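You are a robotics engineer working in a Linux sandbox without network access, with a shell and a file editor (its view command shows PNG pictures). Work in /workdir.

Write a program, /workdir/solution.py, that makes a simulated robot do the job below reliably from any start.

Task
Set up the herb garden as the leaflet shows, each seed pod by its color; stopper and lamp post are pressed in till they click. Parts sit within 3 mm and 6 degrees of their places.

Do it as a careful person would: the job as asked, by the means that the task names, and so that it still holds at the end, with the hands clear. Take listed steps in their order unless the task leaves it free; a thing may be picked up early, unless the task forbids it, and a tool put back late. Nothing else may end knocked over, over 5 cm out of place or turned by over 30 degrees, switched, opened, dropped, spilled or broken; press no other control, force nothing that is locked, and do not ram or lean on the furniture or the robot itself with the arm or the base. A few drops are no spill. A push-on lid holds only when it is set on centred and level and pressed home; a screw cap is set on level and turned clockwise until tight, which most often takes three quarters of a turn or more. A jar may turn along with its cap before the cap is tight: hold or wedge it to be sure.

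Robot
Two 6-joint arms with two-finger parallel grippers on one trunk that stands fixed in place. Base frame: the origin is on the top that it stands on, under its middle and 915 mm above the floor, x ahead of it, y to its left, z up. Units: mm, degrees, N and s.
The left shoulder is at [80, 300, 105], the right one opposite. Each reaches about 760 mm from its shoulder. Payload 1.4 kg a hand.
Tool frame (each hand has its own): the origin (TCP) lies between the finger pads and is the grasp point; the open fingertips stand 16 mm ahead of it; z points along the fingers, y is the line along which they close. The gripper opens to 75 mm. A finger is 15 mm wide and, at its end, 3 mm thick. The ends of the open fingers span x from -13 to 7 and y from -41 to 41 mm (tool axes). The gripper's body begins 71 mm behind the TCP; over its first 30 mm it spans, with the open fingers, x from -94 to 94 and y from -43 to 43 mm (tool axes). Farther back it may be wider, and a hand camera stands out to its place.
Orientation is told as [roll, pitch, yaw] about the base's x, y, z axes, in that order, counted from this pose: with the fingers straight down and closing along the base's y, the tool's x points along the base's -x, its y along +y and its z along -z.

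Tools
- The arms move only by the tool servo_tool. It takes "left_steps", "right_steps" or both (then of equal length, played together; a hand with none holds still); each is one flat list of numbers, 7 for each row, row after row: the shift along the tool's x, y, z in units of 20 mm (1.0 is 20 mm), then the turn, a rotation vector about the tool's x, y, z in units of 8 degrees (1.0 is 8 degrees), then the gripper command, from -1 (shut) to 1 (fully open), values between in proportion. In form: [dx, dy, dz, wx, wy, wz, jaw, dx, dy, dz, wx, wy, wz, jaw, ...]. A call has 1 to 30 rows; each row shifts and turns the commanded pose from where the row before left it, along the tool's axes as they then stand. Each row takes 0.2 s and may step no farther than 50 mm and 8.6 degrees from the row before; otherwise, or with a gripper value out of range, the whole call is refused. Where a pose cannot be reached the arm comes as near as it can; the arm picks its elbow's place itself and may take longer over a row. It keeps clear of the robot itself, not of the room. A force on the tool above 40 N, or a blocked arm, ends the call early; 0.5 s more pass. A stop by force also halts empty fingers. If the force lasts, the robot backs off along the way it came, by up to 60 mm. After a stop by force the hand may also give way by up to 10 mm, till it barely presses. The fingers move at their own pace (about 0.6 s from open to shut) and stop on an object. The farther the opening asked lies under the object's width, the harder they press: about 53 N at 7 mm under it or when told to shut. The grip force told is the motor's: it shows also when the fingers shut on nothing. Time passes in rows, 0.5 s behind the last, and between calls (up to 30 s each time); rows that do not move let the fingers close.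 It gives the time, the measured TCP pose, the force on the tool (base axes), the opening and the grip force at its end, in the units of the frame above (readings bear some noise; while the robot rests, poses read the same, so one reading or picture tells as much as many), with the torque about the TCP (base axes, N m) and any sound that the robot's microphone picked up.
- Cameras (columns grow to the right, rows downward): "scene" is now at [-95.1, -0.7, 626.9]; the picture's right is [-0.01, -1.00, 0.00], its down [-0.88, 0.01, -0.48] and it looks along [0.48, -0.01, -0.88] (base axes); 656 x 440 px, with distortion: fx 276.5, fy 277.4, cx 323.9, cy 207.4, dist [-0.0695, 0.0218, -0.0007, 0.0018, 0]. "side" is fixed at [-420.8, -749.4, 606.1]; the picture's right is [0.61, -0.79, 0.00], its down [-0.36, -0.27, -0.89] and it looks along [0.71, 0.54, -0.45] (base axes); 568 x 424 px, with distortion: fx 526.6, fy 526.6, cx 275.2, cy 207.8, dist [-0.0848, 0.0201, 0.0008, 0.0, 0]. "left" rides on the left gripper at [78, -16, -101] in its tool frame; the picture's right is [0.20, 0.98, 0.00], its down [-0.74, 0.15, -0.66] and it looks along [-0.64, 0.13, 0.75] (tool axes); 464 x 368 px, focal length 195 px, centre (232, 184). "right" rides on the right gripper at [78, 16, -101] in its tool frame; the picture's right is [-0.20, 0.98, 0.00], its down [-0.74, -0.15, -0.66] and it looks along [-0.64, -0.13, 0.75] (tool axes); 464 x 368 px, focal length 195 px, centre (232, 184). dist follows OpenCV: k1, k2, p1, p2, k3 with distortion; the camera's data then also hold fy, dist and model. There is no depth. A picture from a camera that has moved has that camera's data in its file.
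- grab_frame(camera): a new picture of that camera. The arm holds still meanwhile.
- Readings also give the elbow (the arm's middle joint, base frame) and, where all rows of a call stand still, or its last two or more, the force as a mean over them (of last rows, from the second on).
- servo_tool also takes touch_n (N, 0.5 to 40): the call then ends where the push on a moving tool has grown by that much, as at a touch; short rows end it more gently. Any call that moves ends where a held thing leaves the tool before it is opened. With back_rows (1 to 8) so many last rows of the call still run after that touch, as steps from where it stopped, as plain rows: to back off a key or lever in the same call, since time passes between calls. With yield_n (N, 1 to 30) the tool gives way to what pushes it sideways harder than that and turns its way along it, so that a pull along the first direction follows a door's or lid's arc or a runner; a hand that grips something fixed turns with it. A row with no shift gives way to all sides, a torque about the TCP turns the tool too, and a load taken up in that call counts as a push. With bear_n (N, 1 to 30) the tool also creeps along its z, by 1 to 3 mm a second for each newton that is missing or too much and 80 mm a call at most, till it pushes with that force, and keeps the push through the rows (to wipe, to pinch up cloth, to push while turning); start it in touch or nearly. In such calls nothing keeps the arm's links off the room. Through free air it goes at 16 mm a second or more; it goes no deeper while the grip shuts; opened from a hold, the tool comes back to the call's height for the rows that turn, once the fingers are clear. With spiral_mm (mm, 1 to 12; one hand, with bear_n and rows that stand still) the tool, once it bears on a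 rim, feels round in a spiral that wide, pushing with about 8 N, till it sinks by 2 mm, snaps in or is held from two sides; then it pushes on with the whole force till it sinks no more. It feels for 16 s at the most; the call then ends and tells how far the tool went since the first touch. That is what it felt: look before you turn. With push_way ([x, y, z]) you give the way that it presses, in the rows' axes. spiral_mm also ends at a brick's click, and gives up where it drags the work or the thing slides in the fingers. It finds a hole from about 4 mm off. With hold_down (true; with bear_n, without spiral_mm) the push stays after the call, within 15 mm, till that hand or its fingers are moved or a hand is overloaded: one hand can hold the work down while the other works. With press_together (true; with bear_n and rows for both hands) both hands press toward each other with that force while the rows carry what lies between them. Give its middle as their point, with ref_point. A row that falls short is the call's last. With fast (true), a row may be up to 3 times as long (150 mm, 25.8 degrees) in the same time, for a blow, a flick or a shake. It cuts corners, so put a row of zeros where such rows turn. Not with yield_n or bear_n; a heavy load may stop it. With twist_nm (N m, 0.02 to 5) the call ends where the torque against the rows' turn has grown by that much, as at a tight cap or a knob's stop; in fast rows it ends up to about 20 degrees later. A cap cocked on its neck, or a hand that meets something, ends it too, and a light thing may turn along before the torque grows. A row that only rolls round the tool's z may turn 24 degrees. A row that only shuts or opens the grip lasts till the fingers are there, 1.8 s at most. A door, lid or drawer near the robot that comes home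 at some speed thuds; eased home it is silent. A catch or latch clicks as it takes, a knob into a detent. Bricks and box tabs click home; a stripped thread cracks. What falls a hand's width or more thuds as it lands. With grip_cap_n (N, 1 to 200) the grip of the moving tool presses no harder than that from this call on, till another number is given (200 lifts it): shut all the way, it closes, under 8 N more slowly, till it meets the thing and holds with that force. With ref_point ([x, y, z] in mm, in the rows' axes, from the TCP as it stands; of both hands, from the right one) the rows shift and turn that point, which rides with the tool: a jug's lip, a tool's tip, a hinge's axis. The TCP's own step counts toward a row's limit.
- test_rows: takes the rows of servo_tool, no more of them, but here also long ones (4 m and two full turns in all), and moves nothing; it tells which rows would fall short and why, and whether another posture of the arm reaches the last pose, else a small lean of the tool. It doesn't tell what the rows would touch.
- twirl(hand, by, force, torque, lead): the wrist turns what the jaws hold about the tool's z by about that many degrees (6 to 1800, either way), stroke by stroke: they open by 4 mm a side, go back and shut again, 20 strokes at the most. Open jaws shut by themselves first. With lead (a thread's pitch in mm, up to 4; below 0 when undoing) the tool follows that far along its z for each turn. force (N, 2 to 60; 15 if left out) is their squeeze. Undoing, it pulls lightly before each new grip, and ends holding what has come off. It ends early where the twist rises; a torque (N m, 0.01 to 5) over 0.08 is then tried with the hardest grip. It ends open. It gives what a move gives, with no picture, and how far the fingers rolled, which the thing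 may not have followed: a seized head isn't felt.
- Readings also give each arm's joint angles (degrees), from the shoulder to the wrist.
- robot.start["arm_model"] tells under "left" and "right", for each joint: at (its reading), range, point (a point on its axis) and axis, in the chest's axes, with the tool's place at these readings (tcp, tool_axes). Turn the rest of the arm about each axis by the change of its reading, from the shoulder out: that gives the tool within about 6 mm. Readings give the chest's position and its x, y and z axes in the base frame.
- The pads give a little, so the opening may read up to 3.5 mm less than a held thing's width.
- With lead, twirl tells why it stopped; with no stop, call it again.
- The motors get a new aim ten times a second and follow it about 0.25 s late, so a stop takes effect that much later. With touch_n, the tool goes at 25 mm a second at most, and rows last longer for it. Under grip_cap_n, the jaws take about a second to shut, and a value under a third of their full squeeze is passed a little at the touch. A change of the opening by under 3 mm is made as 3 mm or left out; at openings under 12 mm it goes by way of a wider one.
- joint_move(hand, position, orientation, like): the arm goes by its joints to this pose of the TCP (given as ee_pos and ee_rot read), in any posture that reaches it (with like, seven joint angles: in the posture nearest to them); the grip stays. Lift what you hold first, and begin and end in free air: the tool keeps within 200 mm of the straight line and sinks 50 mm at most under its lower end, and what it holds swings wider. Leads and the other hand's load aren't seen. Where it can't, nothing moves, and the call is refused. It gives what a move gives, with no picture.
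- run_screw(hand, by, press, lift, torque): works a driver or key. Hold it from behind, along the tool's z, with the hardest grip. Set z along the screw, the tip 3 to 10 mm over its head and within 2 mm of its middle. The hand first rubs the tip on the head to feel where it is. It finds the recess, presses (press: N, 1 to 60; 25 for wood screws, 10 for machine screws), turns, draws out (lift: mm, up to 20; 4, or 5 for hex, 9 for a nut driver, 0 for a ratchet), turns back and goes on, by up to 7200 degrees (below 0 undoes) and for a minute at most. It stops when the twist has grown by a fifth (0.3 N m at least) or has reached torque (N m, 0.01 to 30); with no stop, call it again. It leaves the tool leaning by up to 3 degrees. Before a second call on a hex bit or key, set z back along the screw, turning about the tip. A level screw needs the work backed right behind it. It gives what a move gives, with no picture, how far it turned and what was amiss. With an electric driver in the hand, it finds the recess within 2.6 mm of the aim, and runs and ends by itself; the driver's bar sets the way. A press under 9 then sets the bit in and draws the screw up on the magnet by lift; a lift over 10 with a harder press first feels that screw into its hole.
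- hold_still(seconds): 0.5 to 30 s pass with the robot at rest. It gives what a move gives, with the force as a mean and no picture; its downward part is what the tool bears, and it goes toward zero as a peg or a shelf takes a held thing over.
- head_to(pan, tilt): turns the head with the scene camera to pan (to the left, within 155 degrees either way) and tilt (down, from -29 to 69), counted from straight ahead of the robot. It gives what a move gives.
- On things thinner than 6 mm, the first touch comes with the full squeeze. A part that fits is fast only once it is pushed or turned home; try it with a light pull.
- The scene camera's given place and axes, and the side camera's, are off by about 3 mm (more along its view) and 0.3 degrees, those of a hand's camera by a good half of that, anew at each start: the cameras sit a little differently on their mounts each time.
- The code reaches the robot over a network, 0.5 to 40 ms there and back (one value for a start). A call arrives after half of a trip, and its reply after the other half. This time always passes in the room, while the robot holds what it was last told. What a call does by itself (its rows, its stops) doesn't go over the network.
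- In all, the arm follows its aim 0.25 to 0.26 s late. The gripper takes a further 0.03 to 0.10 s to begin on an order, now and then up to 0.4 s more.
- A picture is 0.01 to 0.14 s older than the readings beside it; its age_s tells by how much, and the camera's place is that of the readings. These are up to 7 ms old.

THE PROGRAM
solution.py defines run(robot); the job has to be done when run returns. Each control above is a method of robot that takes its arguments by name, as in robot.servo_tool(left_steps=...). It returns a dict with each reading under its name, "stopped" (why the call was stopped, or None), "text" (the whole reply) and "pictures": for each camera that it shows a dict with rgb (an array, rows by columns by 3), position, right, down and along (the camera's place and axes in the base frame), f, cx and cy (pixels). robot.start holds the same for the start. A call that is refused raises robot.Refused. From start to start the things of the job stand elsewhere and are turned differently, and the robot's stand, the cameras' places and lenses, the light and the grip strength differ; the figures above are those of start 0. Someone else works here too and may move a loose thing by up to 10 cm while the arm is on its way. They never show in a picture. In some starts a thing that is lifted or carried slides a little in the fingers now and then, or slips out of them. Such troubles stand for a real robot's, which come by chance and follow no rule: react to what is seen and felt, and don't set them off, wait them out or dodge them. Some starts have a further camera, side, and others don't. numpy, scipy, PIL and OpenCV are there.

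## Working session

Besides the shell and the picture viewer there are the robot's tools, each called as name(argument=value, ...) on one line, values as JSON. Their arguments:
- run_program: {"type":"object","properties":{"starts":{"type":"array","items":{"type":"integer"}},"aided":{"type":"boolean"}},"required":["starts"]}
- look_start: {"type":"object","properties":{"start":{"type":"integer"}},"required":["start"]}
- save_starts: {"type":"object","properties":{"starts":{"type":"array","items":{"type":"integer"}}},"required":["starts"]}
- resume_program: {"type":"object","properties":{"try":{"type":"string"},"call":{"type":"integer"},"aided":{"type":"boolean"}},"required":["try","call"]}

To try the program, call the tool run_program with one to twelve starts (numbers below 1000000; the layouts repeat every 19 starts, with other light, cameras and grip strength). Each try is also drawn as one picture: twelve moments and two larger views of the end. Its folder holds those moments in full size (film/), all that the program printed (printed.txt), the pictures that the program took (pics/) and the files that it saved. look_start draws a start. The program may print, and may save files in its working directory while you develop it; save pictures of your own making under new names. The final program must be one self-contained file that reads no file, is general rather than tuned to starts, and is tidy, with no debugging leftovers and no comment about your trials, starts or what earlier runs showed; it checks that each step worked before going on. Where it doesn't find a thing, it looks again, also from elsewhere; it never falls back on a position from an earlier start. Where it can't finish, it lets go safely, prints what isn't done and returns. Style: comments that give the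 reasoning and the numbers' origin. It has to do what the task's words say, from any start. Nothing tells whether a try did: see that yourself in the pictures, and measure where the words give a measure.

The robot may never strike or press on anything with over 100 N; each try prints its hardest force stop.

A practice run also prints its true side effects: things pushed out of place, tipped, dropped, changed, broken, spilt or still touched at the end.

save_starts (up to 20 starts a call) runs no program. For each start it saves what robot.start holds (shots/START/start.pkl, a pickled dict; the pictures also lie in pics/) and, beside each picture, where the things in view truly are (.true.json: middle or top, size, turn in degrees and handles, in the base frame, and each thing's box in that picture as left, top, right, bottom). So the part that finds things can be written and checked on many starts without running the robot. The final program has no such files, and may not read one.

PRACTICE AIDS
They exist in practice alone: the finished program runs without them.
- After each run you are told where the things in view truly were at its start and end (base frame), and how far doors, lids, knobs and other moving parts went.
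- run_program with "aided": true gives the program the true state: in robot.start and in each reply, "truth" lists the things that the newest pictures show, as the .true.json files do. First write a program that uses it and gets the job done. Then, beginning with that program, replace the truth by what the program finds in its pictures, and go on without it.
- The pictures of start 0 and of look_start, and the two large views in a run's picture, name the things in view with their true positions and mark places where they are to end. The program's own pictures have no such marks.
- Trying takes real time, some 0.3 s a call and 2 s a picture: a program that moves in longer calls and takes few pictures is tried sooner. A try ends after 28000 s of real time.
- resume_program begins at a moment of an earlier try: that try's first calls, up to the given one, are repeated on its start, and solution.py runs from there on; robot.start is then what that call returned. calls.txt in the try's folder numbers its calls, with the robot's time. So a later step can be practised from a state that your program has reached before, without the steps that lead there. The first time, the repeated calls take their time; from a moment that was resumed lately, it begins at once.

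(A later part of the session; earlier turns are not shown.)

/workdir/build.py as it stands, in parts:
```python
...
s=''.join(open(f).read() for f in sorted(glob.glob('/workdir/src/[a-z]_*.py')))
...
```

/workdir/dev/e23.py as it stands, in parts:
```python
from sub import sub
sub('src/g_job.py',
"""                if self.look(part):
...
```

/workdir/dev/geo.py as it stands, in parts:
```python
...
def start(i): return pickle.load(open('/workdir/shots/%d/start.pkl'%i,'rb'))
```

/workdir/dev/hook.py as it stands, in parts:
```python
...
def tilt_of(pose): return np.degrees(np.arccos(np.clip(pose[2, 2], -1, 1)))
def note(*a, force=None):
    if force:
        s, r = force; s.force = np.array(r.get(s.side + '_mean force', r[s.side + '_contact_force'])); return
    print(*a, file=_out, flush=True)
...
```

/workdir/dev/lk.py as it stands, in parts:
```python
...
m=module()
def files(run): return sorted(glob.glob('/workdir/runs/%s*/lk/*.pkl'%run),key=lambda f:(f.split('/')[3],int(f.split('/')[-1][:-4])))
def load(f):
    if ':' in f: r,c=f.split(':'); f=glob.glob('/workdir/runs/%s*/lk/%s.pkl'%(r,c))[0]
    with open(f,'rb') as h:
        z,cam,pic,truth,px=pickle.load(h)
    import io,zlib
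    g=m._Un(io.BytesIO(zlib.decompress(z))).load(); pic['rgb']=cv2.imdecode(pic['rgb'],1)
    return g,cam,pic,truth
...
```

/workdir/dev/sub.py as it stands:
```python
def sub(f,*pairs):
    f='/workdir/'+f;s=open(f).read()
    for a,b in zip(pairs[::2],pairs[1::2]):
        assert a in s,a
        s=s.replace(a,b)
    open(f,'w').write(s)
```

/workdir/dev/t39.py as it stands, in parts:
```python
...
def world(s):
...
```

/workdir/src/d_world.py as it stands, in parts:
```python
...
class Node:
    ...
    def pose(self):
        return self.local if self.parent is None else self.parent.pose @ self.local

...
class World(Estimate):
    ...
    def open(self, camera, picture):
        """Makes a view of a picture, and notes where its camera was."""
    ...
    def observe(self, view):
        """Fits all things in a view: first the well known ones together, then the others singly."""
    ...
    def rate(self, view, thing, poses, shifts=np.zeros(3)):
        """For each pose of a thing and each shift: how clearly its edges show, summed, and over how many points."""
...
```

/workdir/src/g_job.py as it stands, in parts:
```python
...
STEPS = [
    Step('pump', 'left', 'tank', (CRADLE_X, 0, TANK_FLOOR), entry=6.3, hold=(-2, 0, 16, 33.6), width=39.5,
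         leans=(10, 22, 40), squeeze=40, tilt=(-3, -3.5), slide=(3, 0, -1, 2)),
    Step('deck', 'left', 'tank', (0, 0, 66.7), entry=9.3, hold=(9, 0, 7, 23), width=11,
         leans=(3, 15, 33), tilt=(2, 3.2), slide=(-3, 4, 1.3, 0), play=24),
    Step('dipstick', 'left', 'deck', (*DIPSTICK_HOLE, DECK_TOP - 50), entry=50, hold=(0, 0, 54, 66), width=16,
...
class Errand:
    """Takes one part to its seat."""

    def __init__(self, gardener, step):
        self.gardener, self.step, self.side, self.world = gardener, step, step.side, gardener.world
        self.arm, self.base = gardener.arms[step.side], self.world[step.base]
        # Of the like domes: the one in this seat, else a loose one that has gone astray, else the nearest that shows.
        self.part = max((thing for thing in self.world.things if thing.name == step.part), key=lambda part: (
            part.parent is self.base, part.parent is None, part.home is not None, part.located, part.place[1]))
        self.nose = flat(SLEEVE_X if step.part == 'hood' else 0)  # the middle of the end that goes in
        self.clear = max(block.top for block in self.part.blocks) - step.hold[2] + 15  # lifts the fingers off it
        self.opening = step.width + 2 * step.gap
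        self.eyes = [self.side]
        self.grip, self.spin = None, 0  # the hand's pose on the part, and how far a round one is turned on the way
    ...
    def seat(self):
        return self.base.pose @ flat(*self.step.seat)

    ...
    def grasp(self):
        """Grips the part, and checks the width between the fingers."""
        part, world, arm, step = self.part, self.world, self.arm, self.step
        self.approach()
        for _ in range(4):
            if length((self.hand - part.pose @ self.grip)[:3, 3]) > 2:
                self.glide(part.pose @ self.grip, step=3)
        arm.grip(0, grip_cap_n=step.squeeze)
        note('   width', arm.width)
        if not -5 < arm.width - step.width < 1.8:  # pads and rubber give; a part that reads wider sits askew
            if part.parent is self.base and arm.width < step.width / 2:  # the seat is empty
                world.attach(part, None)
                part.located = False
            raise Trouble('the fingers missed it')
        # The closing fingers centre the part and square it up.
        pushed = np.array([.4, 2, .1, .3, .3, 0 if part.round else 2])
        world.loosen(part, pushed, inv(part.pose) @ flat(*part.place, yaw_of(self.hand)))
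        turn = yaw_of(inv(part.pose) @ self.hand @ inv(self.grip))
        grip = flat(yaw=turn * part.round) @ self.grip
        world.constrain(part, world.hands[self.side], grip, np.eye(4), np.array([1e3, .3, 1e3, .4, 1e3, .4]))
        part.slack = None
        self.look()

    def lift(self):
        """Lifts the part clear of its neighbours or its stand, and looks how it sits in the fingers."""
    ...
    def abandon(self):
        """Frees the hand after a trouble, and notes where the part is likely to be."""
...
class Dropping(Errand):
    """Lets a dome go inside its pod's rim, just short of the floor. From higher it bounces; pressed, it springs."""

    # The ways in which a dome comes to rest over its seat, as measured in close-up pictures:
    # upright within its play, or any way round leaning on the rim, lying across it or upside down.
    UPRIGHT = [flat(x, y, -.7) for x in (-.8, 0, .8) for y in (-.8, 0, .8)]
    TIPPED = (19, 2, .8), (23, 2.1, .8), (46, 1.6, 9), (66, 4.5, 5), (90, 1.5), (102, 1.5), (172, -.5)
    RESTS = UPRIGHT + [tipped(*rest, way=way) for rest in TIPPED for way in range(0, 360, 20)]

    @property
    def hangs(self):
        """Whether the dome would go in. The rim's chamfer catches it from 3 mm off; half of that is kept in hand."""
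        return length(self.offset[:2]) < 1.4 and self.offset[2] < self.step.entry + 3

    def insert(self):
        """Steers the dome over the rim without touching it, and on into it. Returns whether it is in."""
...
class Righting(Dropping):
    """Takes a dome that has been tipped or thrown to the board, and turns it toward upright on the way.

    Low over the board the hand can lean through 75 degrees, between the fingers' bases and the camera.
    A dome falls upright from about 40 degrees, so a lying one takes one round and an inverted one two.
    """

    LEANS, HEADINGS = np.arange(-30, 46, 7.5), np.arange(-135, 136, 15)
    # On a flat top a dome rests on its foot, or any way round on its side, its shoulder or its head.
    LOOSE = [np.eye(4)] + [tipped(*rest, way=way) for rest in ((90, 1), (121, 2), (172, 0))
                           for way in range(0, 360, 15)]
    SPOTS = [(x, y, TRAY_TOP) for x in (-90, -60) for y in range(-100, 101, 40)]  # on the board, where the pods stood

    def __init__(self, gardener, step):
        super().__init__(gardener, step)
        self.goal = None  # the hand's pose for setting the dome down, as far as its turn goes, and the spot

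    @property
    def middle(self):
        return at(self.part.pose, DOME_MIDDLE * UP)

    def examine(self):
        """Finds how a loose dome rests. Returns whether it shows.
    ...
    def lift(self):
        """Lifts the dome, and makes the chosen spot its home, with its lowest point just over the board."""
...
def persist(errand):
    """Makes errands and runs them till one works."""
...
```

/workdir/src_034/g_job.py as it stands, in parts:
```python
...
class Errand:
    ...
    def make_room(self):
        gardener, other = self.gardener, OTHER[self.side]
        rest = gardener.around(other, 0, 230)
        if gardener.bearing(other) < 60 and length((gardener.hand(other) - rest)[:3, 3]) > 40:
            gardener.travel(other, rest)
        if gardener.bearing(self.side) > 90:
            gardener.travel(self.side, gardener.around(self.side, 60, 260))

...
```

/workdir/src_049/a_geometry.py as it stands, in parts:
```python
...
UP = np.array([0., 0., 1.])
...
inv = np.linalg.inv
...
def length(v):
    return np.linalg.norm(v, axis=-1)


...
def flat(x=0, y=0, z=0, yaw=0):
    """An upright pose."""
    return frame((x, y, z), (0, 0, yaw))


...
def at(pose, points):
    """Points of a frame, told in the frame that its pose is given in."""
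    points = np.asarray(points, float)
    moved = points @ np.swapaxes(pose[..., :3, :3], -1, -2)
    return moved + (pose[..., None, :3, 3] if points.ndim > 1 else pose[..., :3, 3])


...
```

```bash
cd /workdir && ls -d runs/049* runs/050* | head -40; for d in runs/049* runs/050*; do echo $d $(stat -c '%y' $d/calls.txt | cut -c12-19) $(wc -l < $d/calls.txt) $(tail -1 $d/printed.txt | cut -c1-80); done; sed -n 1,40p dev/lk.py
```

```text
runs/049_start300
runs/049_start301
runs/049_start302
runs/049_start303
runs/049_start304
runs/049_start305
runs/049_start306
runs/049_start307
runs/049_start308
runs/049_start309
runs/049_start310
runs/049_start311
runs/050_start300
runs/050_start301
runs/050_start302
runs/050_start303
runs/050_start304
runs/050_start305
runs/050_start306
runs/050_start307
runs/050_start308
runs/050_start309
runs/050_start310
runs/050_start311
runs/049_start300 00:00:00 527 Trouble with the dome: it has slid in the fingers
runs/049_start301 00:00:00 550 Trouble with the dome: it has to be stood upright first
runs/049_start302 00:00:00 558 Trouble with the dome: it has to be stood upright first
runs/049_start303 00:00:00 811 Trouble with the dome: it has to be stood upright first
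runs/049_start304 00:00:00 540 Trouble with the deck: it slipped out of the fingers
runs/049_start305 00:00:00 511
runs/049_start306 00:00:00 502
runs/049_start307 00:00:00 532 Stopped, as seven attempts failed. Not done: dome, dome, post, hood.
runs/049_start308 00:00:00 791 Stopped, as seven attempts failed. Not done: dome, dome, dome, dome, post, hood.
runs/049_start309 00:00:00 518
runs/049_start310 00:00:00 546
runs/049_start311 00:00:00 499
runs/050_start300 00:00:00 519 calls 519 real 3300 cpu 148
runs/050_start301 00:00:00 529 calls 529 real 3303 cpu 157
runs/050_start302 00:00:00 516 calls 516 real 3321 cpu 152
runs/050_start303 00:00:00 527 calls 527 real 3304 cpu 145
runs/050_start304 00:00:00 495 calls 495 real 3315 cpu 143
runs/050_start305 00:00:00 514 calls 514 real 3307 cpu 145
runs/050_start306 00:00:00 531 calls 531 real 3317 cpu 148
runs/050_start307 00:00:00 501 calls 501 real 3300 cpu 144
runs/050_start308 00:00:00 510 calls 510 real 3313 cpu 151
runs/050_start309 00:00:00 534 calls 534 real 3302 cpu 146
runs/050_start310 00:00:00 506 calls 506 real 3331 cpu 145
runs/050_start311 00:00:00 510 calls 510 real 3312 cpu 148
# loads today's sources and the dumped looks
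import sys,glob,pickle,types,re,numpy as np,cv2
def module():
    src=''.join(open(f).read() for f in sorted(glob.glob('/workdir/src/[a-z]_*.py')))+open('/workdir/dev/hook.py').read()
    m=types.ModuleType('<run_path>'); sys.modules['<run_path>']=m; exec(compile(src,'src','exec'),m.__dict__); m.REC=None; m._out=sys.stdout
    return m
m=module()
def files(run): return sorted(glob.glob('/workdir/runs/%s*/lk/*.pkl'%run),key=lambda f:(f.split('/')[3],int(f.split('/')[-1][:-4])))
def load(f):
    if ':' in f: r,c=f.split(':'); f=glob.glob('/workdir/runs/%s*/lk/%s.pkl'%(r,c))[0]
    with open(f,'rb') as h:
        z,cam,pic,truth,px=pickle.load(h)
    import io,zlib
    g=m._Un(io.BytesIO(zlib.decompress(z))).load(); pic['rgb']=cv2.imdecode(pic['rgb'],1)
    return g,cam,pic,truth
def overlay(g,v,k=3):
    im=cv2.resize(v.rgb[:,:,::-1],None,fx=k,fy=k,interpolation=cv2.INTER_CUBIC)
    for t in g.world.known:
        for u in g.world.outline(v,t).pixels: cv2.circle(im,tuple(np.round(((u+.5)*k-.5)*16).astype(int)),14,(255,0,255),-1,cv2.LINE_AA,4)
    return im if v.name=='scene' else im[::-1,::-1].copy()
```

```bash
cd /workdir && export PYTHONPATH=/workdir/dev && python - <<'E'
from sub import sub
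sub('src/g_job.py',
'''    """Takes one part to its seat."""

    def __init__''','''    """Takes one part to its seat."""

    WIDTHS = -5, 1.8  # against the part's own: pads and rubber give, and a part that reads wider sits askew

    def __init__''',
'''        if not -5 < arm.width - step.width < 1.8:  # pads and rubber give; a part that reads wider sits askew
''','''        if not self.WIDTHS[0] < arm.width - step.width < self.WIDTHS[1]:
''',
'''    # The ways in which a dome comes to rest over its seat, as measured in close-up pictures:
    # upright within its play, or any way round leaning on the rim, lying across it or upside down.
''','''    # The ways in which a dome comes to rest over its seat, as measured in close-up pictures: upright within
    # its play, or any way round leaning on the rim. One that lies or is inverted looks most like a leaning one.
''',
'''(66, 4.5, 5), (90, 1.5), (102, 1.5), (172, -.5)
''','''(66, 4.5, 5)
''',
'''    LEANS, HEADINGS = np.arange(-30, 46, 7.5), np.arange(-135, 136, 15)
''','''    LEANS, HEADINGS = np.arange(-30, 46, 7.5), np.arange(-135, 136, 15)
    WIDTHS = -10, 10  # in a pod its turn is not known, so any grip will do
''',
'''        self.goal = None  # the hand's pose for setting''','''        self.opening += 8  # it is that much wider from corner to corner
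        self.goal = None  # the hand's pose for setting''')
E
cat > dev/x13.py <<'E'

# recovery practice: domes are tipped on purpose and then righted
import json as _js
LIMIT = 700
def true_dome(e):
    ds = [x for x in (REC.truth or []) if 'dome' in x['name']]
    return min(ds, key=lambda x: length(np.array(x['centre']) - at(e.part.pose, 14 * UP)), default=None)
_ex = Righting.examine
def _examine(e):
    n = REC.n; ok = _ex(e); d = true_dome(e)
    print(_js.dumps(dict(kind=type(e).__name__, ok=bool(ok), n0=n, n=REC.n, tilt=round(tilt_of(e.part.pose)), mid=e.middle.round(1).tolist(), axis=e.part.pose[:3, 2].round(2).tolist(), true=d and (d['tilt'], d['centre']))), file=LOG, flush=True)
    e.true = d
    return ok
Righting.examine = _examine
class Tipping(Righting):
    def pitches(s):
        p = super().pitches(); p[0] += 180
        return p
    def run(s):
        if s.part.home is not None:
            sightings = s.gardener.sightings(s.side, s.part, s.middle)
            while not (s.part.located and s.examine()): next(sightings)
        s.gardener.make_room(s.side)
        s.grasp(); s.lift(); s.abandon()
def work(g):
    global LOG
    LOG = open('exam.txt', 'w'); rng = np.random.default_rng(int(abs(REC.start['left_ee_pos'][0]) * 10))
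    for step, rounds in zip(STEPS[9:14], (2, 1, 2, 1, 2)):
        if _time.time() - T0 > LIMIT - 150: break
        note('== tip', rounds); part = Dropping(g, step).part
        try:
            for _ in range(rounds): persist(functools.partial(Tipping, g, step))
            note('== right')
            for _ in range(6):
                persist(functools.partial(Righting, g, step))
                if part.home is None or _time.time() - T0 > LIMIT + 200: break
        except Trouble as t: note('!! GAVE UP', t)
        part.parent = g.world['board']; part.local = inv(g.world['board'].pose) @ part.local; part.name = 'old dome'
    raise SystemExit
E
python build.py exp=x13
```

```text
2264 lines
```

run_program(starts=[300,301,302,303], aided=true)

```text
start 300: the program ran to its end; ended at 421 s after 149 calls; force stops 0; side effects: none; picture: runs/051_start300/film.png
truly, at the start (base frame, mm): herb garden tank middle [321.0, 32.0, 38.0], turned -102.0 degrees; water pump middle [374.0, 256.0, 32.0], turned -88.0 degrees; pod deck middle [256.0, 351.0, 21.0], turned -88.0 degrees; basil seed pod middle [246.0, -430.0, 33.0], turned -90.0 degrees; clear dome middle [311.0, -311.0, 23.0], turned -90.0 degrees; chili seed pod middle [245.0, -550.0, 33.0], turned -90.0 degrees; clear dome middle [310.0, -371.0, 23.0], turned -90.0 degrees; dill seed pod middle [248.0, -310.0, 33.0], turned -90.0 degrees; clear dome middle [309.0, -431.0, 23.0], turned -90.0 degrees; thyme seed pod middle [247.0, -370.0, 33.0], turned -90.0 degrees; clear dome middle [309.0, -491.0, 23.0], turned -90.0 degrees; mint seed pod middle [246.0, -490.0, 33.0], turned -90.0 degrees; clear dome middle [308.0, -551.0, 23.0], turned -90.0 degrees; orange dipstick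 middle [368.0, 395.0, 42.0], turned -88.0 degrees; grow lamp hood middle [417.0, -432.0, 26.0], turned -90.0 degrees; teal filler stopper middle [371.0, 331.0, 21.0], turned -88.0 degrees
truly, at the end (base frame, mm): herb garden tank middle [321.0, 32.0, 38.0], turned -102.0 degrees; water pump middle [374.0, 256.0, 32.0], turned -88.0 degrees; pod deck middle [256.0, 351.0, 21.0], turned -88.0 degrees; basil seed pod middle [246.0, -430.0, 33.0], turned -90.0 degrees; clear dome middle [185.0, -489.0, 15.0], turned -95.0 degrees; chili seed pod middle [240.0, -559.0, 33.0], turned -101.0 degrees; clear dome middle [311.0, -373.0, 23.0], turned -89.0 degrees; dill seed pod middle [248.0, -310.0, 33.0], turned -90.0 degrees; clear dome middle [309.0, -431.0, 23.0], turned -90.0 degrees; thyme seed pod middle [247.0, -370.0, 33.0], turned -90.0 degrees; clear dome middle [294.0, -326.0, 23.0], turned -158.0 degrees; mint seed pod middle [266.0, -544.0, 25.0], turned 43.0 degrees; clear dome middle [309.0, -551.0, 23.0], turned -91.0 degrees; orange dipstick middle [368.0, 395.0, 42.0], turned -88.0 degrees; grow lamp hood middle [417.0, -432.0, 26.0], turned -90.0 degrees; teal filler stopper middle [371.0, 331.0, 21.0], turned -88.0 degrees
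calls 149 real 1029 cpu 96

start 301: the program ran to its end; ended at 1276 s after 405 calls; force stops 1, the hardest at 40 N; side effects: mill was pushed out of place; spinner was pushed out of place; sprout was pushed out of place; sprout was pushed out of place; sprout was pushed out of place; child tee was pushed out of place; picture: runs/051_start301/film.png
truly, at the start (base frame, mm): herb garden tank middle [305.0, 48.0, 38.0], turned -91.0 degrees; water pump middle [324.0, 250.0, 32.0], turned -91.0 degrees; pod deck middle [212.0, 352.0, 21.0], turned -91.0 degrees; basil seed pod middle [260.0, -420.0, 33.0], turned -89.0 degrees; clear dome middle [321.0, -299.0, 23.0], turned -89.0 degrees; chili seed pod middle [262.0, -540.0, 33.0], turned -89.0 degrees; clear dome middle [322.0, -359.0, 23.0], turned -89.0 degrees; dill seed pod middle [258.0, -300.0, 33.0], turned -89.0 degrees; clear dome middle [323.0, -419.0, 23.0], turned -89.0 degrees; thyme seed pod middle [259.0, -360.0, 33.0], turned -89.0 degrees; clear dome middle [324.0, -479.0, 23.0], turned -89.0 degrees; mint seed pod middle [261.0, -480.0, 33.0], turned -89.0 degrees; clear dome middle [325.0, -539.0, 23.0], turned -89.0 degrees; orange dipstick middle [327.0, 390.0, 42.0], turned -91.0 degrees; grow lamp hood middle [431.0, -418.0, 26.0], turned -89.0 degrees; teal filler stopper middle [326.0, 325.0, 21.0], turned -91.0 degrees
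truly, at the end (base frame, mm): herb garden tank middle [303.0, 48.0, 38.0], turned -90.0 degrees; water pump middle [376.0, 528.0, 17.0], turned -42.0 degrees; pod deck middle [357.0, 374.0, 21.0], turned -65.0 degrees; basil seed pod middle [260.0, -420.0, 33.0], turned -89.0 degrees; clear dome middle [268.0, -485.0, 24.0], turned 91.0 degrees; chili seed pod middle [262.0, -540.0, 33.0], turned -89.0 degrees; clear dome middle [323.0, -362.0, 23.0], turned -87.0 degrees; dill seed pod middle [258.0, -300.0, 33.0], turned -89.0 degrees; clear dome middle [316.0, -327.0, 24.0], turned -155.0 degrees; thyme seed pod middle [259.0, -360.0, 33.0], turned -89.0 degrees; clear dome middle [324.0, -479.0, 23.0], turned -89.0 degrees; mint seed pod middle [223.0, -486.0, 21.0], turned -107.0 degrees; clear dome middle [325.0, -539.0, 23.0], turned -89.0 degrees; orange dipstick middle [260.0, 465.0, 48.0], turned -123.0 degrees; grow lamp hood middle [431.0, -418.0, 26.0], turned -89.0 degrees; teal filler stopper middle [463.0, 291.0, 14.0], turned 44.0 degrees
Trouble with the dome: the dome cannot be found
Trouble with the dome: the right hand gets to no viewpoint
Trouble with the dome: the right hand gets to no viewpoint
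Trouble with the dome: the right hand gets to no viewpoint
Trouble with the dome: the dome cannot be found
Trouble with the dome: the dome cannot be found
calls 405 real 4708 cpu 334

start 302: the program ran to its end; ended at 254 s after 86 calls; force stops 0; side effects: none; picture: runs/051_start302/film.png
truly, at the start (base frame, mm): herb garden tank middle [330.0, 44.0, 38.0], turned -86.0 degrees; water pump middle [366.0, 260.0, 32.0], turned -93.0 degrees; pod deck middle [258.0, 366.0, 21.0], turned -93.0 degrees; basil seed pod middle [249.0, -427.0, 33.0], turned -82.0 degrees; clear dome middle [294.0, -299.0, 23.0], turned -82.0 degrees; chili seed pod middle [266.0, -546.0, 33.0], turned -82.0 degrees; clear dome middle [303.0, -359.0, 23.0], turned -82.0 degrees; dill seed pod middle [232.0, -308.0, 33.0], turned -82.0 degrees; clear dome middle [312.0, -418.0, 23.0], turned -82.0 degrees; thyme seed pod middle [241.0, -368.0, 33.0], turned -82.0 degrees; clear dome middle [320.0, -477.0, 23.0], turned -82.0 degrees; mint seed pod middle [258.0, -486.0, 33.0], turned -82.0 degrees; clear dome middle [329.0, -537.0, 23.0], turned -82.0 degrees; orange dipstick middle [374.0, 399.0, 42.0], turned -93.0 degrees; grow lamp hood middle [418.0, -403.0, 26.0], turned -82.0 degrees; teal filler stopper middle [370.0, 334.0, 21.0], turned -93.0 degrees
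truly, at the end (base frame, mm): herb garden tank middle [330.0, 44.0, 38.0], turned -86.0 degrees; water pump middle [366.0, 260.0, 32.0], turned -93.0 degrees; pod deck middle [258.0, 366.0, 21.0], turned -93.0 degrees; basil seed pod middle [249.0, -427.0, 33.0], turned -82.0 degrees; clear dome middle [280.0, -323.0, 23.0], turned 172.0 degrees; chili seed pod middle [266.0, -546.0, 33.0], turned -82.0 degrees; clear dome middle [303.0, -359.0, 23.0], turned -82.0 degrees; dill seed pod middle [237.0, -304.0, 33.0], turned -83.0 degrees; clear dome middle [312.0, -418.0, 23.0], turned -82.0 degrees; thyme seed pod middle [241.0, -368.0, 33.0], turned -82.0 degrees; clear dome middle [320.0, -477.0, 23.0], turned -82.0 degrees; mint seed pod middle [258.0, -486.0, 33.0], turned -82.0 degrees; clear dome middle [329.0, -537.0, 23.0], turned -82.0 degrees; orange dipstick middle [374.0, 399.0, 42.0], turned -93.0 degrees; grow lamp hood middle [418.0, -403.0, 26.0], turned -82.0 degrees; teal filler stopper middle [370.0, 334.0, 21.0], turned -93.0 degrees
calls 86 real 628 cpu 65

start 303: the program ran to its end; ended at 377 s after 125 calls; force stops 0; side effects: none; picture: runs/051_start303/film.png
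truly, at the start (base frame, mm): herb garden tank middle [298.0, 46.0, 38.0], turned -97.0 degrees; water pump middle [340.0, 245.0, 32.0], turned -95.0 degrees; pod deck middle [236.0, 355.0, 21.0], turned -95.0 degrees; basil seed pod middle [255.0, -430.0, 33.0], turned -90.0 degrees; clear dome middle [318.0, -310.0, 23.0], turned -90.0 degrees; chili seed pod middle [255.0, -550.0, 33.0], turned -90.0 degrees; clear dome middle [318.0, -370.0, 23.0], turned -90.0 degrees; dill seed pod middle [255.0, -310.0, 33.0], turned -90.0 degrees; clear dome middle [318.0, -430.0, 23.0], turned -90.0 degrees; thyme seed pod middle [255.0, -370.0, 33.0], turned -90.0 degrees; clear dome middle [318.0, -490.0, 23.0], turned -90.0 degrees; mint seed pod middle [255.0, -490.0, 33.0], turned -90.0 degrees; clear dome middle [318.0, -550.0, 23.0], turned -90.0 degrees; orange dipstick middle [353.0, 384.0, 42.0], turned -95.0 degrees; grow lamp hood middle [425.0, -430.0, 26.0], turned -90.0 degrees; teal filler stopper middle [347.0, 319.0, 21.0], turned -95.0 degrees
truly, at the end (base frame, mm): herb garden tank middle [298.0, 46.0, 38.0], turned -97.0 degrees; water pump middle [340.0, 245.0, 32.0], turned -95.0 degrees; pod deck middle [236.0, 355.0, 21.0], turned -95.0 degrees; basil seed pod middle [255.0, -430.0, 33.0], turned -90.0 degrees; clear dome middle [313.0, -526.0, 24.0], turned 161.0 degrees; chili seed pod middle [255.0, -550.0, 33.0], turned -90.0 degrees; clear dome middle [323.0, -378.0, 23.0], turned -92.0 degrees; dill seed pod middle [214.0, -235.0, 17.0], turned -156.0 degrees; clear dome middle [318.0, -430.0, 23.0], turned -90.0 degrees; thyme seed pod middle [260.0, -376.0, 33.0], turned -95.0 degrees; clear dome middle [318.0, -489.0, 23.0],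 turned -90.0 degrees; mint seed pod middle [255.0, -490.0, 33.0], turned -90.0 degrees; clear dome middle [328.0, -566.0, 23.0], turned -107.0 degrees; orange dipstick middle [353.0, 384.0, 42.0], turned -95.0 degrees; grow lamp hood middle [285.0, -308.0, 26.0], turned -140.0 degrees; teal filler stopper middle [347.0, 319.0, 21.0], turned -95.0 degrees
calls 125 real 994 cpu 93
```

```bash
cd /workdir; for s in 300 301 302 303; do echo == $s; cat runs/051_start$s/exam.txt; done
```

```text
== 300
{"kind": "Tipping", "ok": true, "n0": 34, "n": 40, "tilt": 0, "mid": [315.4, -487.7, 23.0], "axis": [0.0, 0.0, 1.0], "true": [0, [314.0, -489.0, 23.0]]}
{"kind": "Righting", "ok": true, "n0": 58, "n": 65, "tilt": 90, "mid": [314.2, -336.7, 24.0], "axis": [0.26, -0.97, 0.0], "true": [89, [312.0, -338.0, 24.0]]}
{"kind": "Righting", "ok": true, "n0": 84, "n": 91, "tilt": 90, "mid": [297.3, -481.4, 24.0], "axis": [0.5, 0.87, 0.0], "true": [172, [293.0, -485.0, 23.0]]}
{"kind": "Righting", "ok": false, "n0": 108, "n": 110, "tilt": 0, "mid": [251.9, -490.8, 23.0], "axis": [0.0, 0.0, 1.0], "true": [172, [265.0, -488.0, 23.0]]}
{"kind": "Righting", "ok": true, "n0": 117, "n": 123, "tilt": 172, "mid": [266.3, -486.0, 23.0], "axis": [-0.14, 0.0, -0.99], "true": [172, [265.0, -488.0, 23.0]]}
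== 301
{"kind": "Tipping", "ok": false, "n0": 31, "n": 33, "tilt": 0, "mid": [287.2, -475.2, 23.0], "axis": [0.0, 0.0, 1.0], "true": [90, [268.0, -485.0, 24.0]]}
{"kind": "Tipping", "ok": false, "n0": 40, "n": 42, "tilt": 90, "mid": [382.2, -604.5, 15.0], "axis": [-0.06, 1.0, 0.0], "true": [0, [325.0, -539.0, 23.0]]}
{"kind": "Tipping", "ok": false, "n0": 46, "n": 48, "tilt": 90, "mid": [442.0, -643.6, 15.0], "axis": [-0.03, 1.0, 0.0], "true": [0, [325.0, -539.0, 23.0]]}
{"kind": "Tipping", "ok": false, "n0": 52, "n": 54, "tilt": 90, "mid": [420.2, -689.9, 15.0], "axis": [0.0, 1.0, -0.0], "true": [0, [325.0, -539.0, 23.0]]}
{"kind": "Tipping", "ok": false, "n0": 74, "n": 76, "tilt": 90, "mid": [179.3, 509.7, 15.0], "axis": [-0.96, 0.29, 0.0], "true": [0, [322.0, -359.0, 23.0]]}
{"kind": "Tipping", "ok": false, "n0": 82, "n": 84, "tilt": 90, "mid": [151.1, 644.1, 15.0], "axis": [1.0, -0.02, 0.0], "true": [0, [322.0, -359.0, 23.0]]}
{"kind": "Tipping", "ok": false, "n0": 150, "n": 158, "tilt": 0, "mid": [119.3, 484.8, 14.0], "axis": [-0.0, 0.0, 1.0], "true": [0, [322.0, -359.0, 23.0]]}
{"kind": "Tipping", "ok": false, "n0": 161, "n": 165, "tilt": 90, "mid": [300.2, 527.9, 15.0], "axis": [0.91, -0.41, -0.0], "true": [0, [322.0, -359.0, 23.0]]}
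{"kind": "Tipping", "ok": false, "n0": 168, "n": 172, "tilt": 90, "mid": [335.6, 552.1, 15.0], "axis": [0.69, -0.73, -0.0], "true": [0, [322.0, -359.0, 23.0]]}
{"kind": "Tipping", "ok": false, "n0": 205, "n": 209, "tilt": 90, "mid": [404.1, 404.5, 15.0], "axis": [0.35, -0.94, -0.0], "true": [0, [322.0, -359.0, 23.0]]}
{"kind": "Tipping", "ok": false, "n0": 212, "n": 217, "tilt": 90, "mid": [328.9, 483.9, 24.0], "axis": [1.0, -0.05, -0.0], "true": [0, [322.0, -359.0, 23.0]]}
{"kind": "Tipping", "ok": false, "n0": 220, "n": 225, "tilt": 0, "mid": [362.4, 430.7, 14.0], "axis": [0.0, -0.0, 1.0], "true": [0, [322.0, -359.0, 23.0]]}
{"kind": "Tipping", "ok": false, "n0": 228, "n": 233, "tilt": 90, "mid": [334.5, 566.8, 15.0], "axis": [-1.0, 0.02, -0.0], "true": [0, [322.0, -359.0, 23.0]]}
{"kind": "Tipping", "ok": false, "n0": 243, "n": 250, "tilt": 0, "mid": [331.1, -358.6, 23.0], "axis": [0.0, 0.0, 1.0], "true": [0, [322.0, -359.0, 23.0]]}
{"kind": "Tipping", "ok": false, "n0": 259, "n": 262, "tilt": 90, "mid": [369.3, 149.6, 15.0], "axis": [-0.19, -0.98, 0.0], "true": [0, [322.0, -359.0, 23.0]]}
{"kind": "Tipping", "ok": false, "n0": 265, "n": 267, "tilt": 90, "mid": [313.7, 175.2, 15.0], "axis": [0.04, 1.0, -0.0], "true": [0, [322.0, -359.0, 23.0]]}
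{"kind": "Tipping", "ok": false, "n0": 304, "n": 312, "tilt": 0, "mid": [330.5, -416.7, 23.0], "axis": [0.0, 0.0, 1.0], "true": [0, [323.0, -419.0, 23.0]]}
{"kind": "Tipping", "ok": false, "n0": 314, "n": 316, "tilt": 90, "mid": [467.8, -415.2, 24.1], "axis": [0.05, 1.0, -0.0], "true": [0, [323.0, -419.0, 23.0]]}
{"kind": "Tipping", "ok": false, "n0": 323, "n": 326, "tilt": 90, "mid": [374.8, 145.9, 15.0], "axis": [-0.32, -0.95, -0.0], "true": [0, [322.0, -359.0, 23.0]]}
{"kind": "Tipping", "ok": false, "n0": 329, "n": 331, "tilt": 90, "mid": [424.1, 318.8, 15.0], "axis": [0.49, -0.87, 0.0], "true": [0, [322.0, -359.0, 23.0]]}
{"kind": "Tipping", "ok": false, "n0": 338, "n": 340, "tilt": 90, "mid": [253.5, 533.0, 15.0], "axis": [0.34, -0.94, -0.0], "true": [0, [322.0, -359.0, 23.0]]}
{"kind": "Tipping", "ok": true, "n0": 371, "n": 377, "tilt": 0, "mid": [329.1, -416.4, 23.0], "axis": [0.0, 0.0, 1.0], "true": [0, [323.0, -419.0, 23.0]]}
{"kind": "Righting", "ok": true, "n0": 397, "n": 405, "tilt": 0, "mid": [328.4, -358.2, 23.0], "axis": [0.0, 0.0, 1.0], "true": [0, [323.0, -362.0, 23.0]]}
== 302
{"kind": "Tipping", "ok": false, "n0": 34, "n": 36, "tilt": 0, "mid": [287.1, -320.3, 23.0], "axis": [0.0, 0.0, 1.0], "true": [172, [257.0, -296.0, 23.0]]}
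{"kind": "Tipping", "ok": false, "n0": 38, "n": 40, "tilt": 0, "mid": [325.2, -420.5, 22.8], "axis": [-0.0, -0.0, 1.0], "true": [0, [312.0, -418.0, 23.0]]}
{"kind": "Tipping", "ok": false, "n0": 43, "n": 51, "tilt": 90, "mid": [232.0, -256.9, 15.0], "axis": [0.71, 0.71, 0.0], "true": [172, [257.0, -296.0, 23.0]]}
{"kind": "Tipping", "ok": true, "n0": 55, "n": 62, "tilt": 172, "mid": [257.2, -292.5, 23.0], "axis": [-0.07, -0.12, -0.99], "true": [172, [257.0, -296.0, 23.0]]}
{"kind": "Righting", "ok": true, "n0": 80, "n": 86, "tilt": 0, "mid": [284.8, -317.1, 23.0], "axis": [0.0, 0.0, 1.0], "true": [172, [280.0, -323.0, 23.0]]}
== 303
{"kind": "Tipping", "ok": false, "n0": 34, "n": 36, "tilt": 0, "mid": [296.3, -538.3, 23.0], "axis": [0.0, 0.0, 1.0], "true": [90, [313.0, -526.0, 24.0]]}
{"kind": "Tipping", "ok": true, "n0": 43, "n": 49, "tilt": 121, "mid": [449.4, -430.9, 25.0], "axis": [0.83, 0.22, -0.52], "true": [0, [318.0, -430.0, 23.0]]}
{"kind": "Righting", "ok": false, "n0": 84, "n": 91, "tilt": 172, "mid": [292.8, -320.1, 23.0], "axis": [-0.0, -0.14, -0.99], "true": [0, [323.0, -378.0, 23.0]]}
{"kind": "Righting", "ok": false, "n0": 100, "n": 107, "tilt": 90, "mid": [298.7, -324.6, 24.0], "axis": [0.87, 0.5, 0.0], "true": [0, [323.0, -378.0, 23.0]]}
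{"kind": "Righting", "ok": false, "n0": 109, "n": 116, "tilt": 90, "mid": [298.0, -324.5, 24.0], "axis": [0.71, 0.71, 0.0], "true": [0, [323.0, -378.0, 23.0]]}
{"kind": "Righting", "ok": true, "n0": 118, "n": 125, "tilt": 0, "mid": [327.7, -568.7, 23.0], "axis": [0.0, 0.0, 1.0], "true": [0, [328.0, -566.0, 23.0]]}
```

```bash
cd /workdir && for s in 300 302 303; do echo ==== $s; grep -v 'glide\|travel\|watch cost\|look \|weigh' runs/051_start$s/out.txt | tail -n +16 | cut -c1-170; done
```

```text
==== 300
   spot dome 1.18 [ 312.2 -490.1    9.     0.     0.     0. ]
   spot dome 0.87 [ 312.2 -550.4    9.     0.     0.     0. ]
== tip 2
   plan cost 63.3 take 9.0 heading 75 lean -30 -> 45 tilt 105 [ 251.4 -488.8   36.4]
   width 28.3
   in hand [ 0.8  1.3 -0.2  0.4 -0.2  0.2]
   spot dome 0.39 [ 320.  -491.    24.    37.5   84.2  -37.5]
   examined tilt 0 way 345 [ 315.4 -487.7   23. ] [-12  12   0] [0.57, 0.31, 0.29, 0.13]
   examined [  66.3 -119.   -39.5    0.1   -0.1    0. ] [0.6 0.9 2.3] TRUE [314.0, -489.0] z9 t0 y0
   plan cost 60.6 take 8.2 heading -15 lean 45 -> -15 tilt 120 [ 295.9 -330.6   36.4]
   width 28.3
   in hand [-2.1  0.9 -0.9  0.  -0.3 -0.1]
== right
   spot dome 0.65 [ 317.5 -349.1   24.   -64.7   72.1   64.7]
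   examined tilt 90 way 285 [ 314.2 -336.7   24. ] [ 0 -2  0] [0.3, 0.45, 0.39, 0.22]
   examined [ 71.5  28.4 -24.5  89.5  11.7 -11.7] [0.1 0.8 1.9] TRUE [312.0, -338.0] z5 t89 y-84
   plan cost 41.6 take 2.0 heading -75 lean 15 -> 45 tilt 60 [ 249.9 -489.2   36.2]
   width 28.0
   in hand [-0.1  0.5 -0.2  0.1  0.2  0.2]
   spot dome 0.62 [ 305.3 -473.2   24.    99.8   42.9  -99.8]
   examined tilt 90 way 60 [ 297.3 -481.4   24. ] [-1  5  0] [0.4, 0.46, 0.35, 0.45]
   examined [ 97.7 -87.3 -24.5 -87.6  23.5  23.4] [0.9 0.7 2.2] TRUE [293.0, -485.0] z6 t172 y28
   plan cost 94.0 take 52.2 heading 45 lean 22 -> 45 tilt 67 [ 250.5 -489.    36.2]
   width 28.3
   in hand [-0.8 -1.6 -0.5 -0.2  0.  -0.3]
   spot dome 0.50 [ 272.6 -491.7   24.    43.5   82.2  -43.5]
   spot dome 0.51 [ 272.5 -491.6   24.    43.8   82.1  -43.8]
   spot dome 0.89 [ 197.1 -489.9   15.  -118.1   17.7  118.1]
   spot dome 0.79 [ 272.7 -488.9    9.     0.     0.     0. ]
   spot dome 0.56 [ 265.7 -500.7   24.   -45.7   81.3   45.7]
   examined tilt 172 way 180 [ 266.3 -486.    23. ] [ 2 -2  0] [0.49, 0.42, 0.41, 0.55]
   examined [-18.8 116.9 -11.8 179.5  -0.   12.4] [0.3 0.6 2.4] TRUE [265.0, -488.0] z6 t172 y-19
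   plan cost 55.9 take 6.2 heading 0 lean 45 -> -15 tilt 112 [ 296.1 -331.1   36.4]
   lost
   spot dome 0.55 [ 270.7 -501.1   24.   -60.9   74.2   60.9]
   spot dome 0.90 [ 198.7 -489.1   15.  -123.     8.9  123. ]
   spot dome 0.59 [ 272.9 -487.9    9.     0.     0.     0. ]
   plan cost 20.6 take 8.4 heading -15 lean 0 -> 0 tilt 0 [ 294.6 -328.4   36.2]
   width 28.7
   in hand [-0.6  0.3 -0.1 -0.  -0.3  0. ]
==== 302
   spot dome 0.94 [ 323.  -475.4    9.     0.     0.     0. ]
   spot dome 0.71 [ 331.9 -536.5    9.     0.     0.     0. ]
== tip 2
   plan cost 61.2 take 8.5 heading 60 lean -30 -> 37 tilt 112 [ 271.2 -313.5   37. ]
   width 28.3
   in hand [-0.9 -1.2  1.5 -0.3  0.3 -0. ]
   spot dome 0.29 [ 343.5 -359.3    9.     0.     0.     0. ]
   spot dome 0.38 [ 331.8 -424.5    9.     0.     0.     0. ]
   spot dome 0.31 [ 335.4 -419.9    9.     0.     0.     0. ]
   spot dome 0.63 [ 255.7 -299.    24.   -42.6   82.5   42.6]
   spot dome 0.36 [ 246.6 -265.2   15.   -96.1   47.    96.1]
   examined tilt 90 way 45 [ 232.  -256.9   15. ] [-3  0  0] [0.2, 0.23, 0.19, 0.17]
   examined [-82.8  55.1 -34.1 -85.2  35.1  35.3] [0.3 1.5 2.3] TRUE [257.0, -296.0] z6 t172 y10
   spot dome 0.53 [ 455.  -407.9   24.   -82.3   59.8   82.3]
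   spot dome 0.64 [ 260.8 -293.3    9.     0.     0.     0. ]
   spot dome 0.62 [ 262.9 -294.8    9.     0.     0.     0. ]
   examined tilt 172 way 240 [ 257.2 -292.5   23. ] [-5  3  0] [0.45, 0.42, 0.44, 0.51]
   examined [-54.9  51.6 -12.5 172.7  -0.4   6.1] [0.6 1.  2.2] TRUE [257.0, -296.0] z6 t172 y10
   plan cost 12.9 take 0.4 heading 45 lean -22 -> -15 tilt 0 [ 281.3 -320.4   36.8]
   width 28.7
   in hand [-0.  -1.2 -0.6  0.3 -0.1 -0.1]
== right
   spot dome 0.55 [ 284.4 -318.7    9.     0.     0.     0. ]
   examined tilt 0 way 345 [ 284.8 -317.1   23. ] [0 2 0] [0.51, 0.39, 0.3, 0.38]
   examined [ 43.5  47.1 -40.4  -0.2   0.1   0. ] [0.5 1.1 1.8] TRUE [280.0, -323.0] z6 t172 y262
==== 303
   spot dome 1.07 [ 317.6 -494.7    9.     0.     0.     0. ]
   spot dome 0.73 [ 318.4 -555.7    9.     0.     0.     0. ]
== tip 2
   plan cost 61.4 take 9.0 heading 75 lean -30 -> 37 tilt 112 [ 304.9 -523.1   37. ]
   width 28.5
   in hand [-0.5 -0.5  1.5  0.1  0.1  0. ]
   spot dome 0.41 [ 317.6 -588.7   15.    -9.4   89.6    9.4]
   spot dome 0.46 [ 321.8 -600.4   15.   -12.9   89.3   12.9]
   spot dome 0.84 [ 305.2 -542.5   24.   -47.7   80.5   47.7]
   spot dome 0.57 [ 460.2 -420.3   24.    79.1   62.4  -79.1]
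   spot dome 0.36 [ 317.7 -534.6    9.     0.     0.     0. ]
   spot dome 0.62 [ 460.8 -420.4   24.    78.2   63.   -78.2]
   examined tilt 121 way 15 [ 449.4 -430.9   25. ] [-4  3  0] [0.25, 0.42, 0.48, 0.31]
   examined [ -92.8  169.7  -16.8 -140.2   15.4   74.1] [ 1.1  0.2 -2.4] TRUE [318.0, -430.0] z9 t0 y0
   plan cost 45.0 take 32.1 heading 15 lean 45 -> -15 tilt 1 [ 301.1 -334.1   36.6]
   again
   plan cost 50.4 take 37.6 heading 15 lean 45 -> -15 tilt 1 [ 301.4 -334.1   36.5]
   width 29.6
   in hand [-0.2 -0.8 -1.  -1.  -0.5 -0.5]
== right
   spot dome 0.51 [ 304.6 -315.7   24.   107.3   33.8 -107.3]
   examined tilt 172 way 270 [ 292.8 -320.1   23. ] [1 4 0] [0.24, 0.27, 0.25, 0.28]
   examined [ 38.8  53.9 -12.6 172.   -0.    0.1] [0.4 1.2 2.3] TRUE [323.0, -378.0] z9 t0 y-2
   spot dome 0.53 [ 347.  -337.2   24.   -86.3   56.5   86.3]
   spot dome 0.76 [ 318.5 -580.5   24.   -39.2   83.7   39.2]
   spot dome 0.73 [ 307.8 -319.3   24.   109.5   30.8 -109.5]
   spot dome 0.67 [ 304.  -316.2   24.   109.8   30.5 -109.8]
   examined tilt 90 way 30 [ 298.7 -324.6   24. ] [6 0 0] [0.23, 0.32, 0.26, 0.24]
   examined [-19.2  48.6 -25.6 -80.8  46.8  46.7] [-0.2  0.9  1.9] TRUE [323.0, -378.0] z9 t0 y-2
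   spot dome 0.75 [ 341.7 -282.9   15.   -98.8   44.1   98.8]
   spot dome 0.63 [ 289.5 -336.5   24.   -32.6   85.7   32.6]
   examined tilt 90 way 45 [ 298.  -324.5   24. ] [-1  2  0] [0.27, 0.31, 0.24, 0.25]
   examined [ -3.2  50.7 -25.7 -84.8  35.2  35.1] [0.1 0.4 2.2] TRUE [323.0, -378.0] z9 t0 y-2
   spot dome 0.75 [ 327.2 -568.6    9.     0.     0.     0. ]
   spot dome 0.63 [ 326.6 -567.4    9.     0.     0.     0. ]
   examined tilt 0 way 345 [ 327.7 -568.7   23. ] [ 1 -1  0] [0.45, 0.25, 0.21, 0.19]
   examined [  73.3 -196.2  -40.8    0.    -0.1    0. ] [0.4 0.4 1.8] TRUE [328.0, -566.0] z9 t0 y-17
```

```bash
cd /workdir && diff dev/src_049/f_gardener.py src/f_gardener.py 2>/dev/null || diff src_049/f_gardener.py src/f_gardener.py; cat > dev/t102.py <<'E'
import json,sys
from lk import *
import io
m._out=io.StringIO()
R=m.Righting; out=[]
for s in (300,301,302,303):
    have=[int(f.split('/')[-1][:-4]) for f in files('051_start%d'%s)]
    for l in open('/workdir/runs/051_start%d/exam.txt'%s):
        e=json.loads(l); ns=[n for n in have if e['n0']<n<=e['n']]
        if len(ns)<3 or np.linalg.norm(np.array(e['mid'][:2])-e['true'][1][:2])>12: continue
        sums=0; shifts=np.mgrid[-8:9,-8:9,:1].reshape(3,-1).T; stand=m.flat(*e['mid'][:2],9)
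        for n in ns[-3:]:
            g,cam,pic,truth=load('051_start%d:%d'%(s,n))
            part=min((t for t in g.world.things if t.name=='dome'),key=lambda t:(t.located,)); part.located=False
            v=g.world.open(cam,pic); g.world.observe(v)
            sums=sums+g.world.rate(v,part,stand@R.LOOSE,shifts)
        row=[]
        for sc in (sums[0]/sums[1].clip(60),(sums[0]-.2*sums[1]),(sums[0]-.1*sums[1])):
            b=sc.max(1); w=b[1:25].argmax()
            row.append([round(float(x),2) for x in (b[0],b[1:25].max(),b[1+(w+12)%24],b[25:49].max(),b[49:].max())])
        print(s,e['n'],'true',e['true'][0],*row,flush=True)
E
cd dev && timeout 200 python t102.py
```

```text
46c46
<         """Searches a view for a thing that stands loose. Returns whether it is found."""
---
>         """Searches a view for a loose thing. Returns whether it is found."""
48c48,50
<         pose, score = world.search(view, thing, np.array(centre, float), reach)
---
>         rests = [np.eye(4)] + [tipped(90, 1)] * (thing.name == 'dome' and thing.home is not None)
>         pose, score = max((world.search(view, thing, np.array(centre, float), reach, rest) for rest in rests),
>                           key=lambda found: found[1])
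51c53
<             if thing.round:  # its turn does not show, but it is laid out square to its tray
---
>             if thing.round and pose[2, 2] > .99:  # its turn does not show, but it is laid out square to its tray
53c55,56
<             world.put(thing, None, pose, spreads(4, .3, .1, 0 if thing.round else 4))
---
>             world.put(thing, None, pose, spreads(0, 0, .1, 0 if thing.round else 4))
>             world.loosen(thing, spreads(4, .3, 0, 0), thing.level)
88c91
<         for camera, reach in self.lookouts(side, near, tank):
---
>         for camera, centre, reach in self.lookouts(side, near, tank):
91c94
<             if self.spot(view, thing, near, 150 if thing.located else reach):
---
>             if self.spot(view, thing, centre, 150 if thing.located else reach):
94c97
<                         self.spot(view, twin, near, reach)
---
>                         self.spot(view, twin, centre, reach)
99c102
<         """Brings one camera after another to bear on a place. Gives each, and how far round to search.
---
>         """Brings one camera after another to bear on a place. Gives each, and where and how far round to search.
101c104
<         Someone may move a thing by 100 mm; what has fallen may lie farther off.
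---
>         Someone may move a thing by 100 mm; what has fallen may lie anywhere on the counter.
104c107
<         yield 'scene' if large else side, 130
---
>         yield 'scene' if large else side, near, 130
107c110
<         yield 'scene', 250
---
>         yield 'scene', near, 250
111c114,120
<             yield side, 250
---
>             yield side, near, 250
>         for y, x in itertools.product((-170, -370, -570, 170, 370, 570), (230, 390)):
>             side = 'left' if y > 0 else 'right'
>             if not self.held(side):
>                 self.make_room(side)
>                 self.watch(side, np.array([x, y, 0.]), 250, 60)
>                 yield side, (x, y, 0), 150
199c208
<     def viewpoint(self, side, point, distance, dip, hulls):
---
>     def viewpoint(self, side, point, distance, dip, hulls, veers):
202c211,212
<         It is the best of some hundred drawn ones, in reach, in room and in view.
---
>         The hand's heading veers inward from the arm's by an angle within the given bounds.
>         The pose is the best of some hundred drawn ones, in reach, in room and in view.
206c216
<         headings = np.degrees(np.arctan2(out[1], out[0])) + draw(-15, 50) * -SIGN[side]
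---
>         headings = np.degrees(np.arctan2(out[1], out[0])) + draw(*veers) * -SIGN[side]
223c233
<     def watch(self, side, point, distance, dip, hulls=()):
---
>     def watch(self, side, point, distance, dip, hulls=(), veers=(-15, 50)):
227c237
<                 return self.travel(side, self.viewpoint(side, point, distance, dip, hulls))
---
>                 return self.travel(side, self.viewpoint(side, point, distance, dip, hulls, veers))
300 40 true 0 [0.63, 0.34, 0.33, 0.3, 0.21] [42.54, 18.65, 12.83, 13.96, 2.2] [52.33, 32.4, 22.56, 28.43, 17.4]
300 65 true 89 [0.3, 0.45, 0.35, 0.38, 0.21] [13.58, 41.27, 23.31, 23.4, 2.76] [27.17, 58.03, 38.61, 36.68, 22.37]
300 91 true 172 [0.44, 0.46, 0.33, 0.35, 0.45] [24.67, 28.11, 18.05, 22.67, 39.57] [34.86, 39.43, 34.61, 37.77, 55.38]
300 123 true 172 [0.44, 0.44, 0.39, 0.44, 0.53] [18.11, 15.75, 13.94, 14.59, 22.04] [22.36, 22.22, 18.69, 20.68, 28.65]
301 250 true 0 [0.73, 0.4, 0.33, 0.35, 0.28] [51.98, 27.35, 17.07, 21.42, 13.25] [61.85, 43.82, 27.32, 38.78, 30.24]
301 312 true 0 [0.68, 0.43, 0.36, 0.24, 0.18] [53.86, 26.35, 22.12, 6.82, -3.89] [65.02, 42.52, 31.64, 22.54, 13.33]
301 377 true 0 [0.7, 0.49, 0.28, 0.38, 0.29] [47.05, 28.8, 14.21, 17.32, 14.04] [56.42, 39.9, 36.82, 34.86, 29.3]
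301 405 true 0 [0.66, 0.37, 0.31, 0.32, 0.22] [36.3, 19.57, 13.93, 12.19, 2.53] [44.26, 32.83, 24.54, 27.08, 17.78]
302 62 true 172 [0.55, 0.45, 0.33, 0.5, 0.54] [30.36, 21.33, 17.29, 23.69, 34.29] [39.01, 30.02, 27.55, 31.53, 44.47]
302 86 true 172 [0.48, 0.39, 0.29, 0.3, 0.37] [28.53, 22.17, 9.2, 10.94, 27.23] [38.72, 34.15, 16.44, 23.33, 43.53]
303 125 true 0 [0.42, 0.25, 0.21, 0.2, 0.19] [32.32, 8.68, 2.03, -0.48, -1.98] [47.18, 26.38, 19.92, 16.55, 18.63]
```

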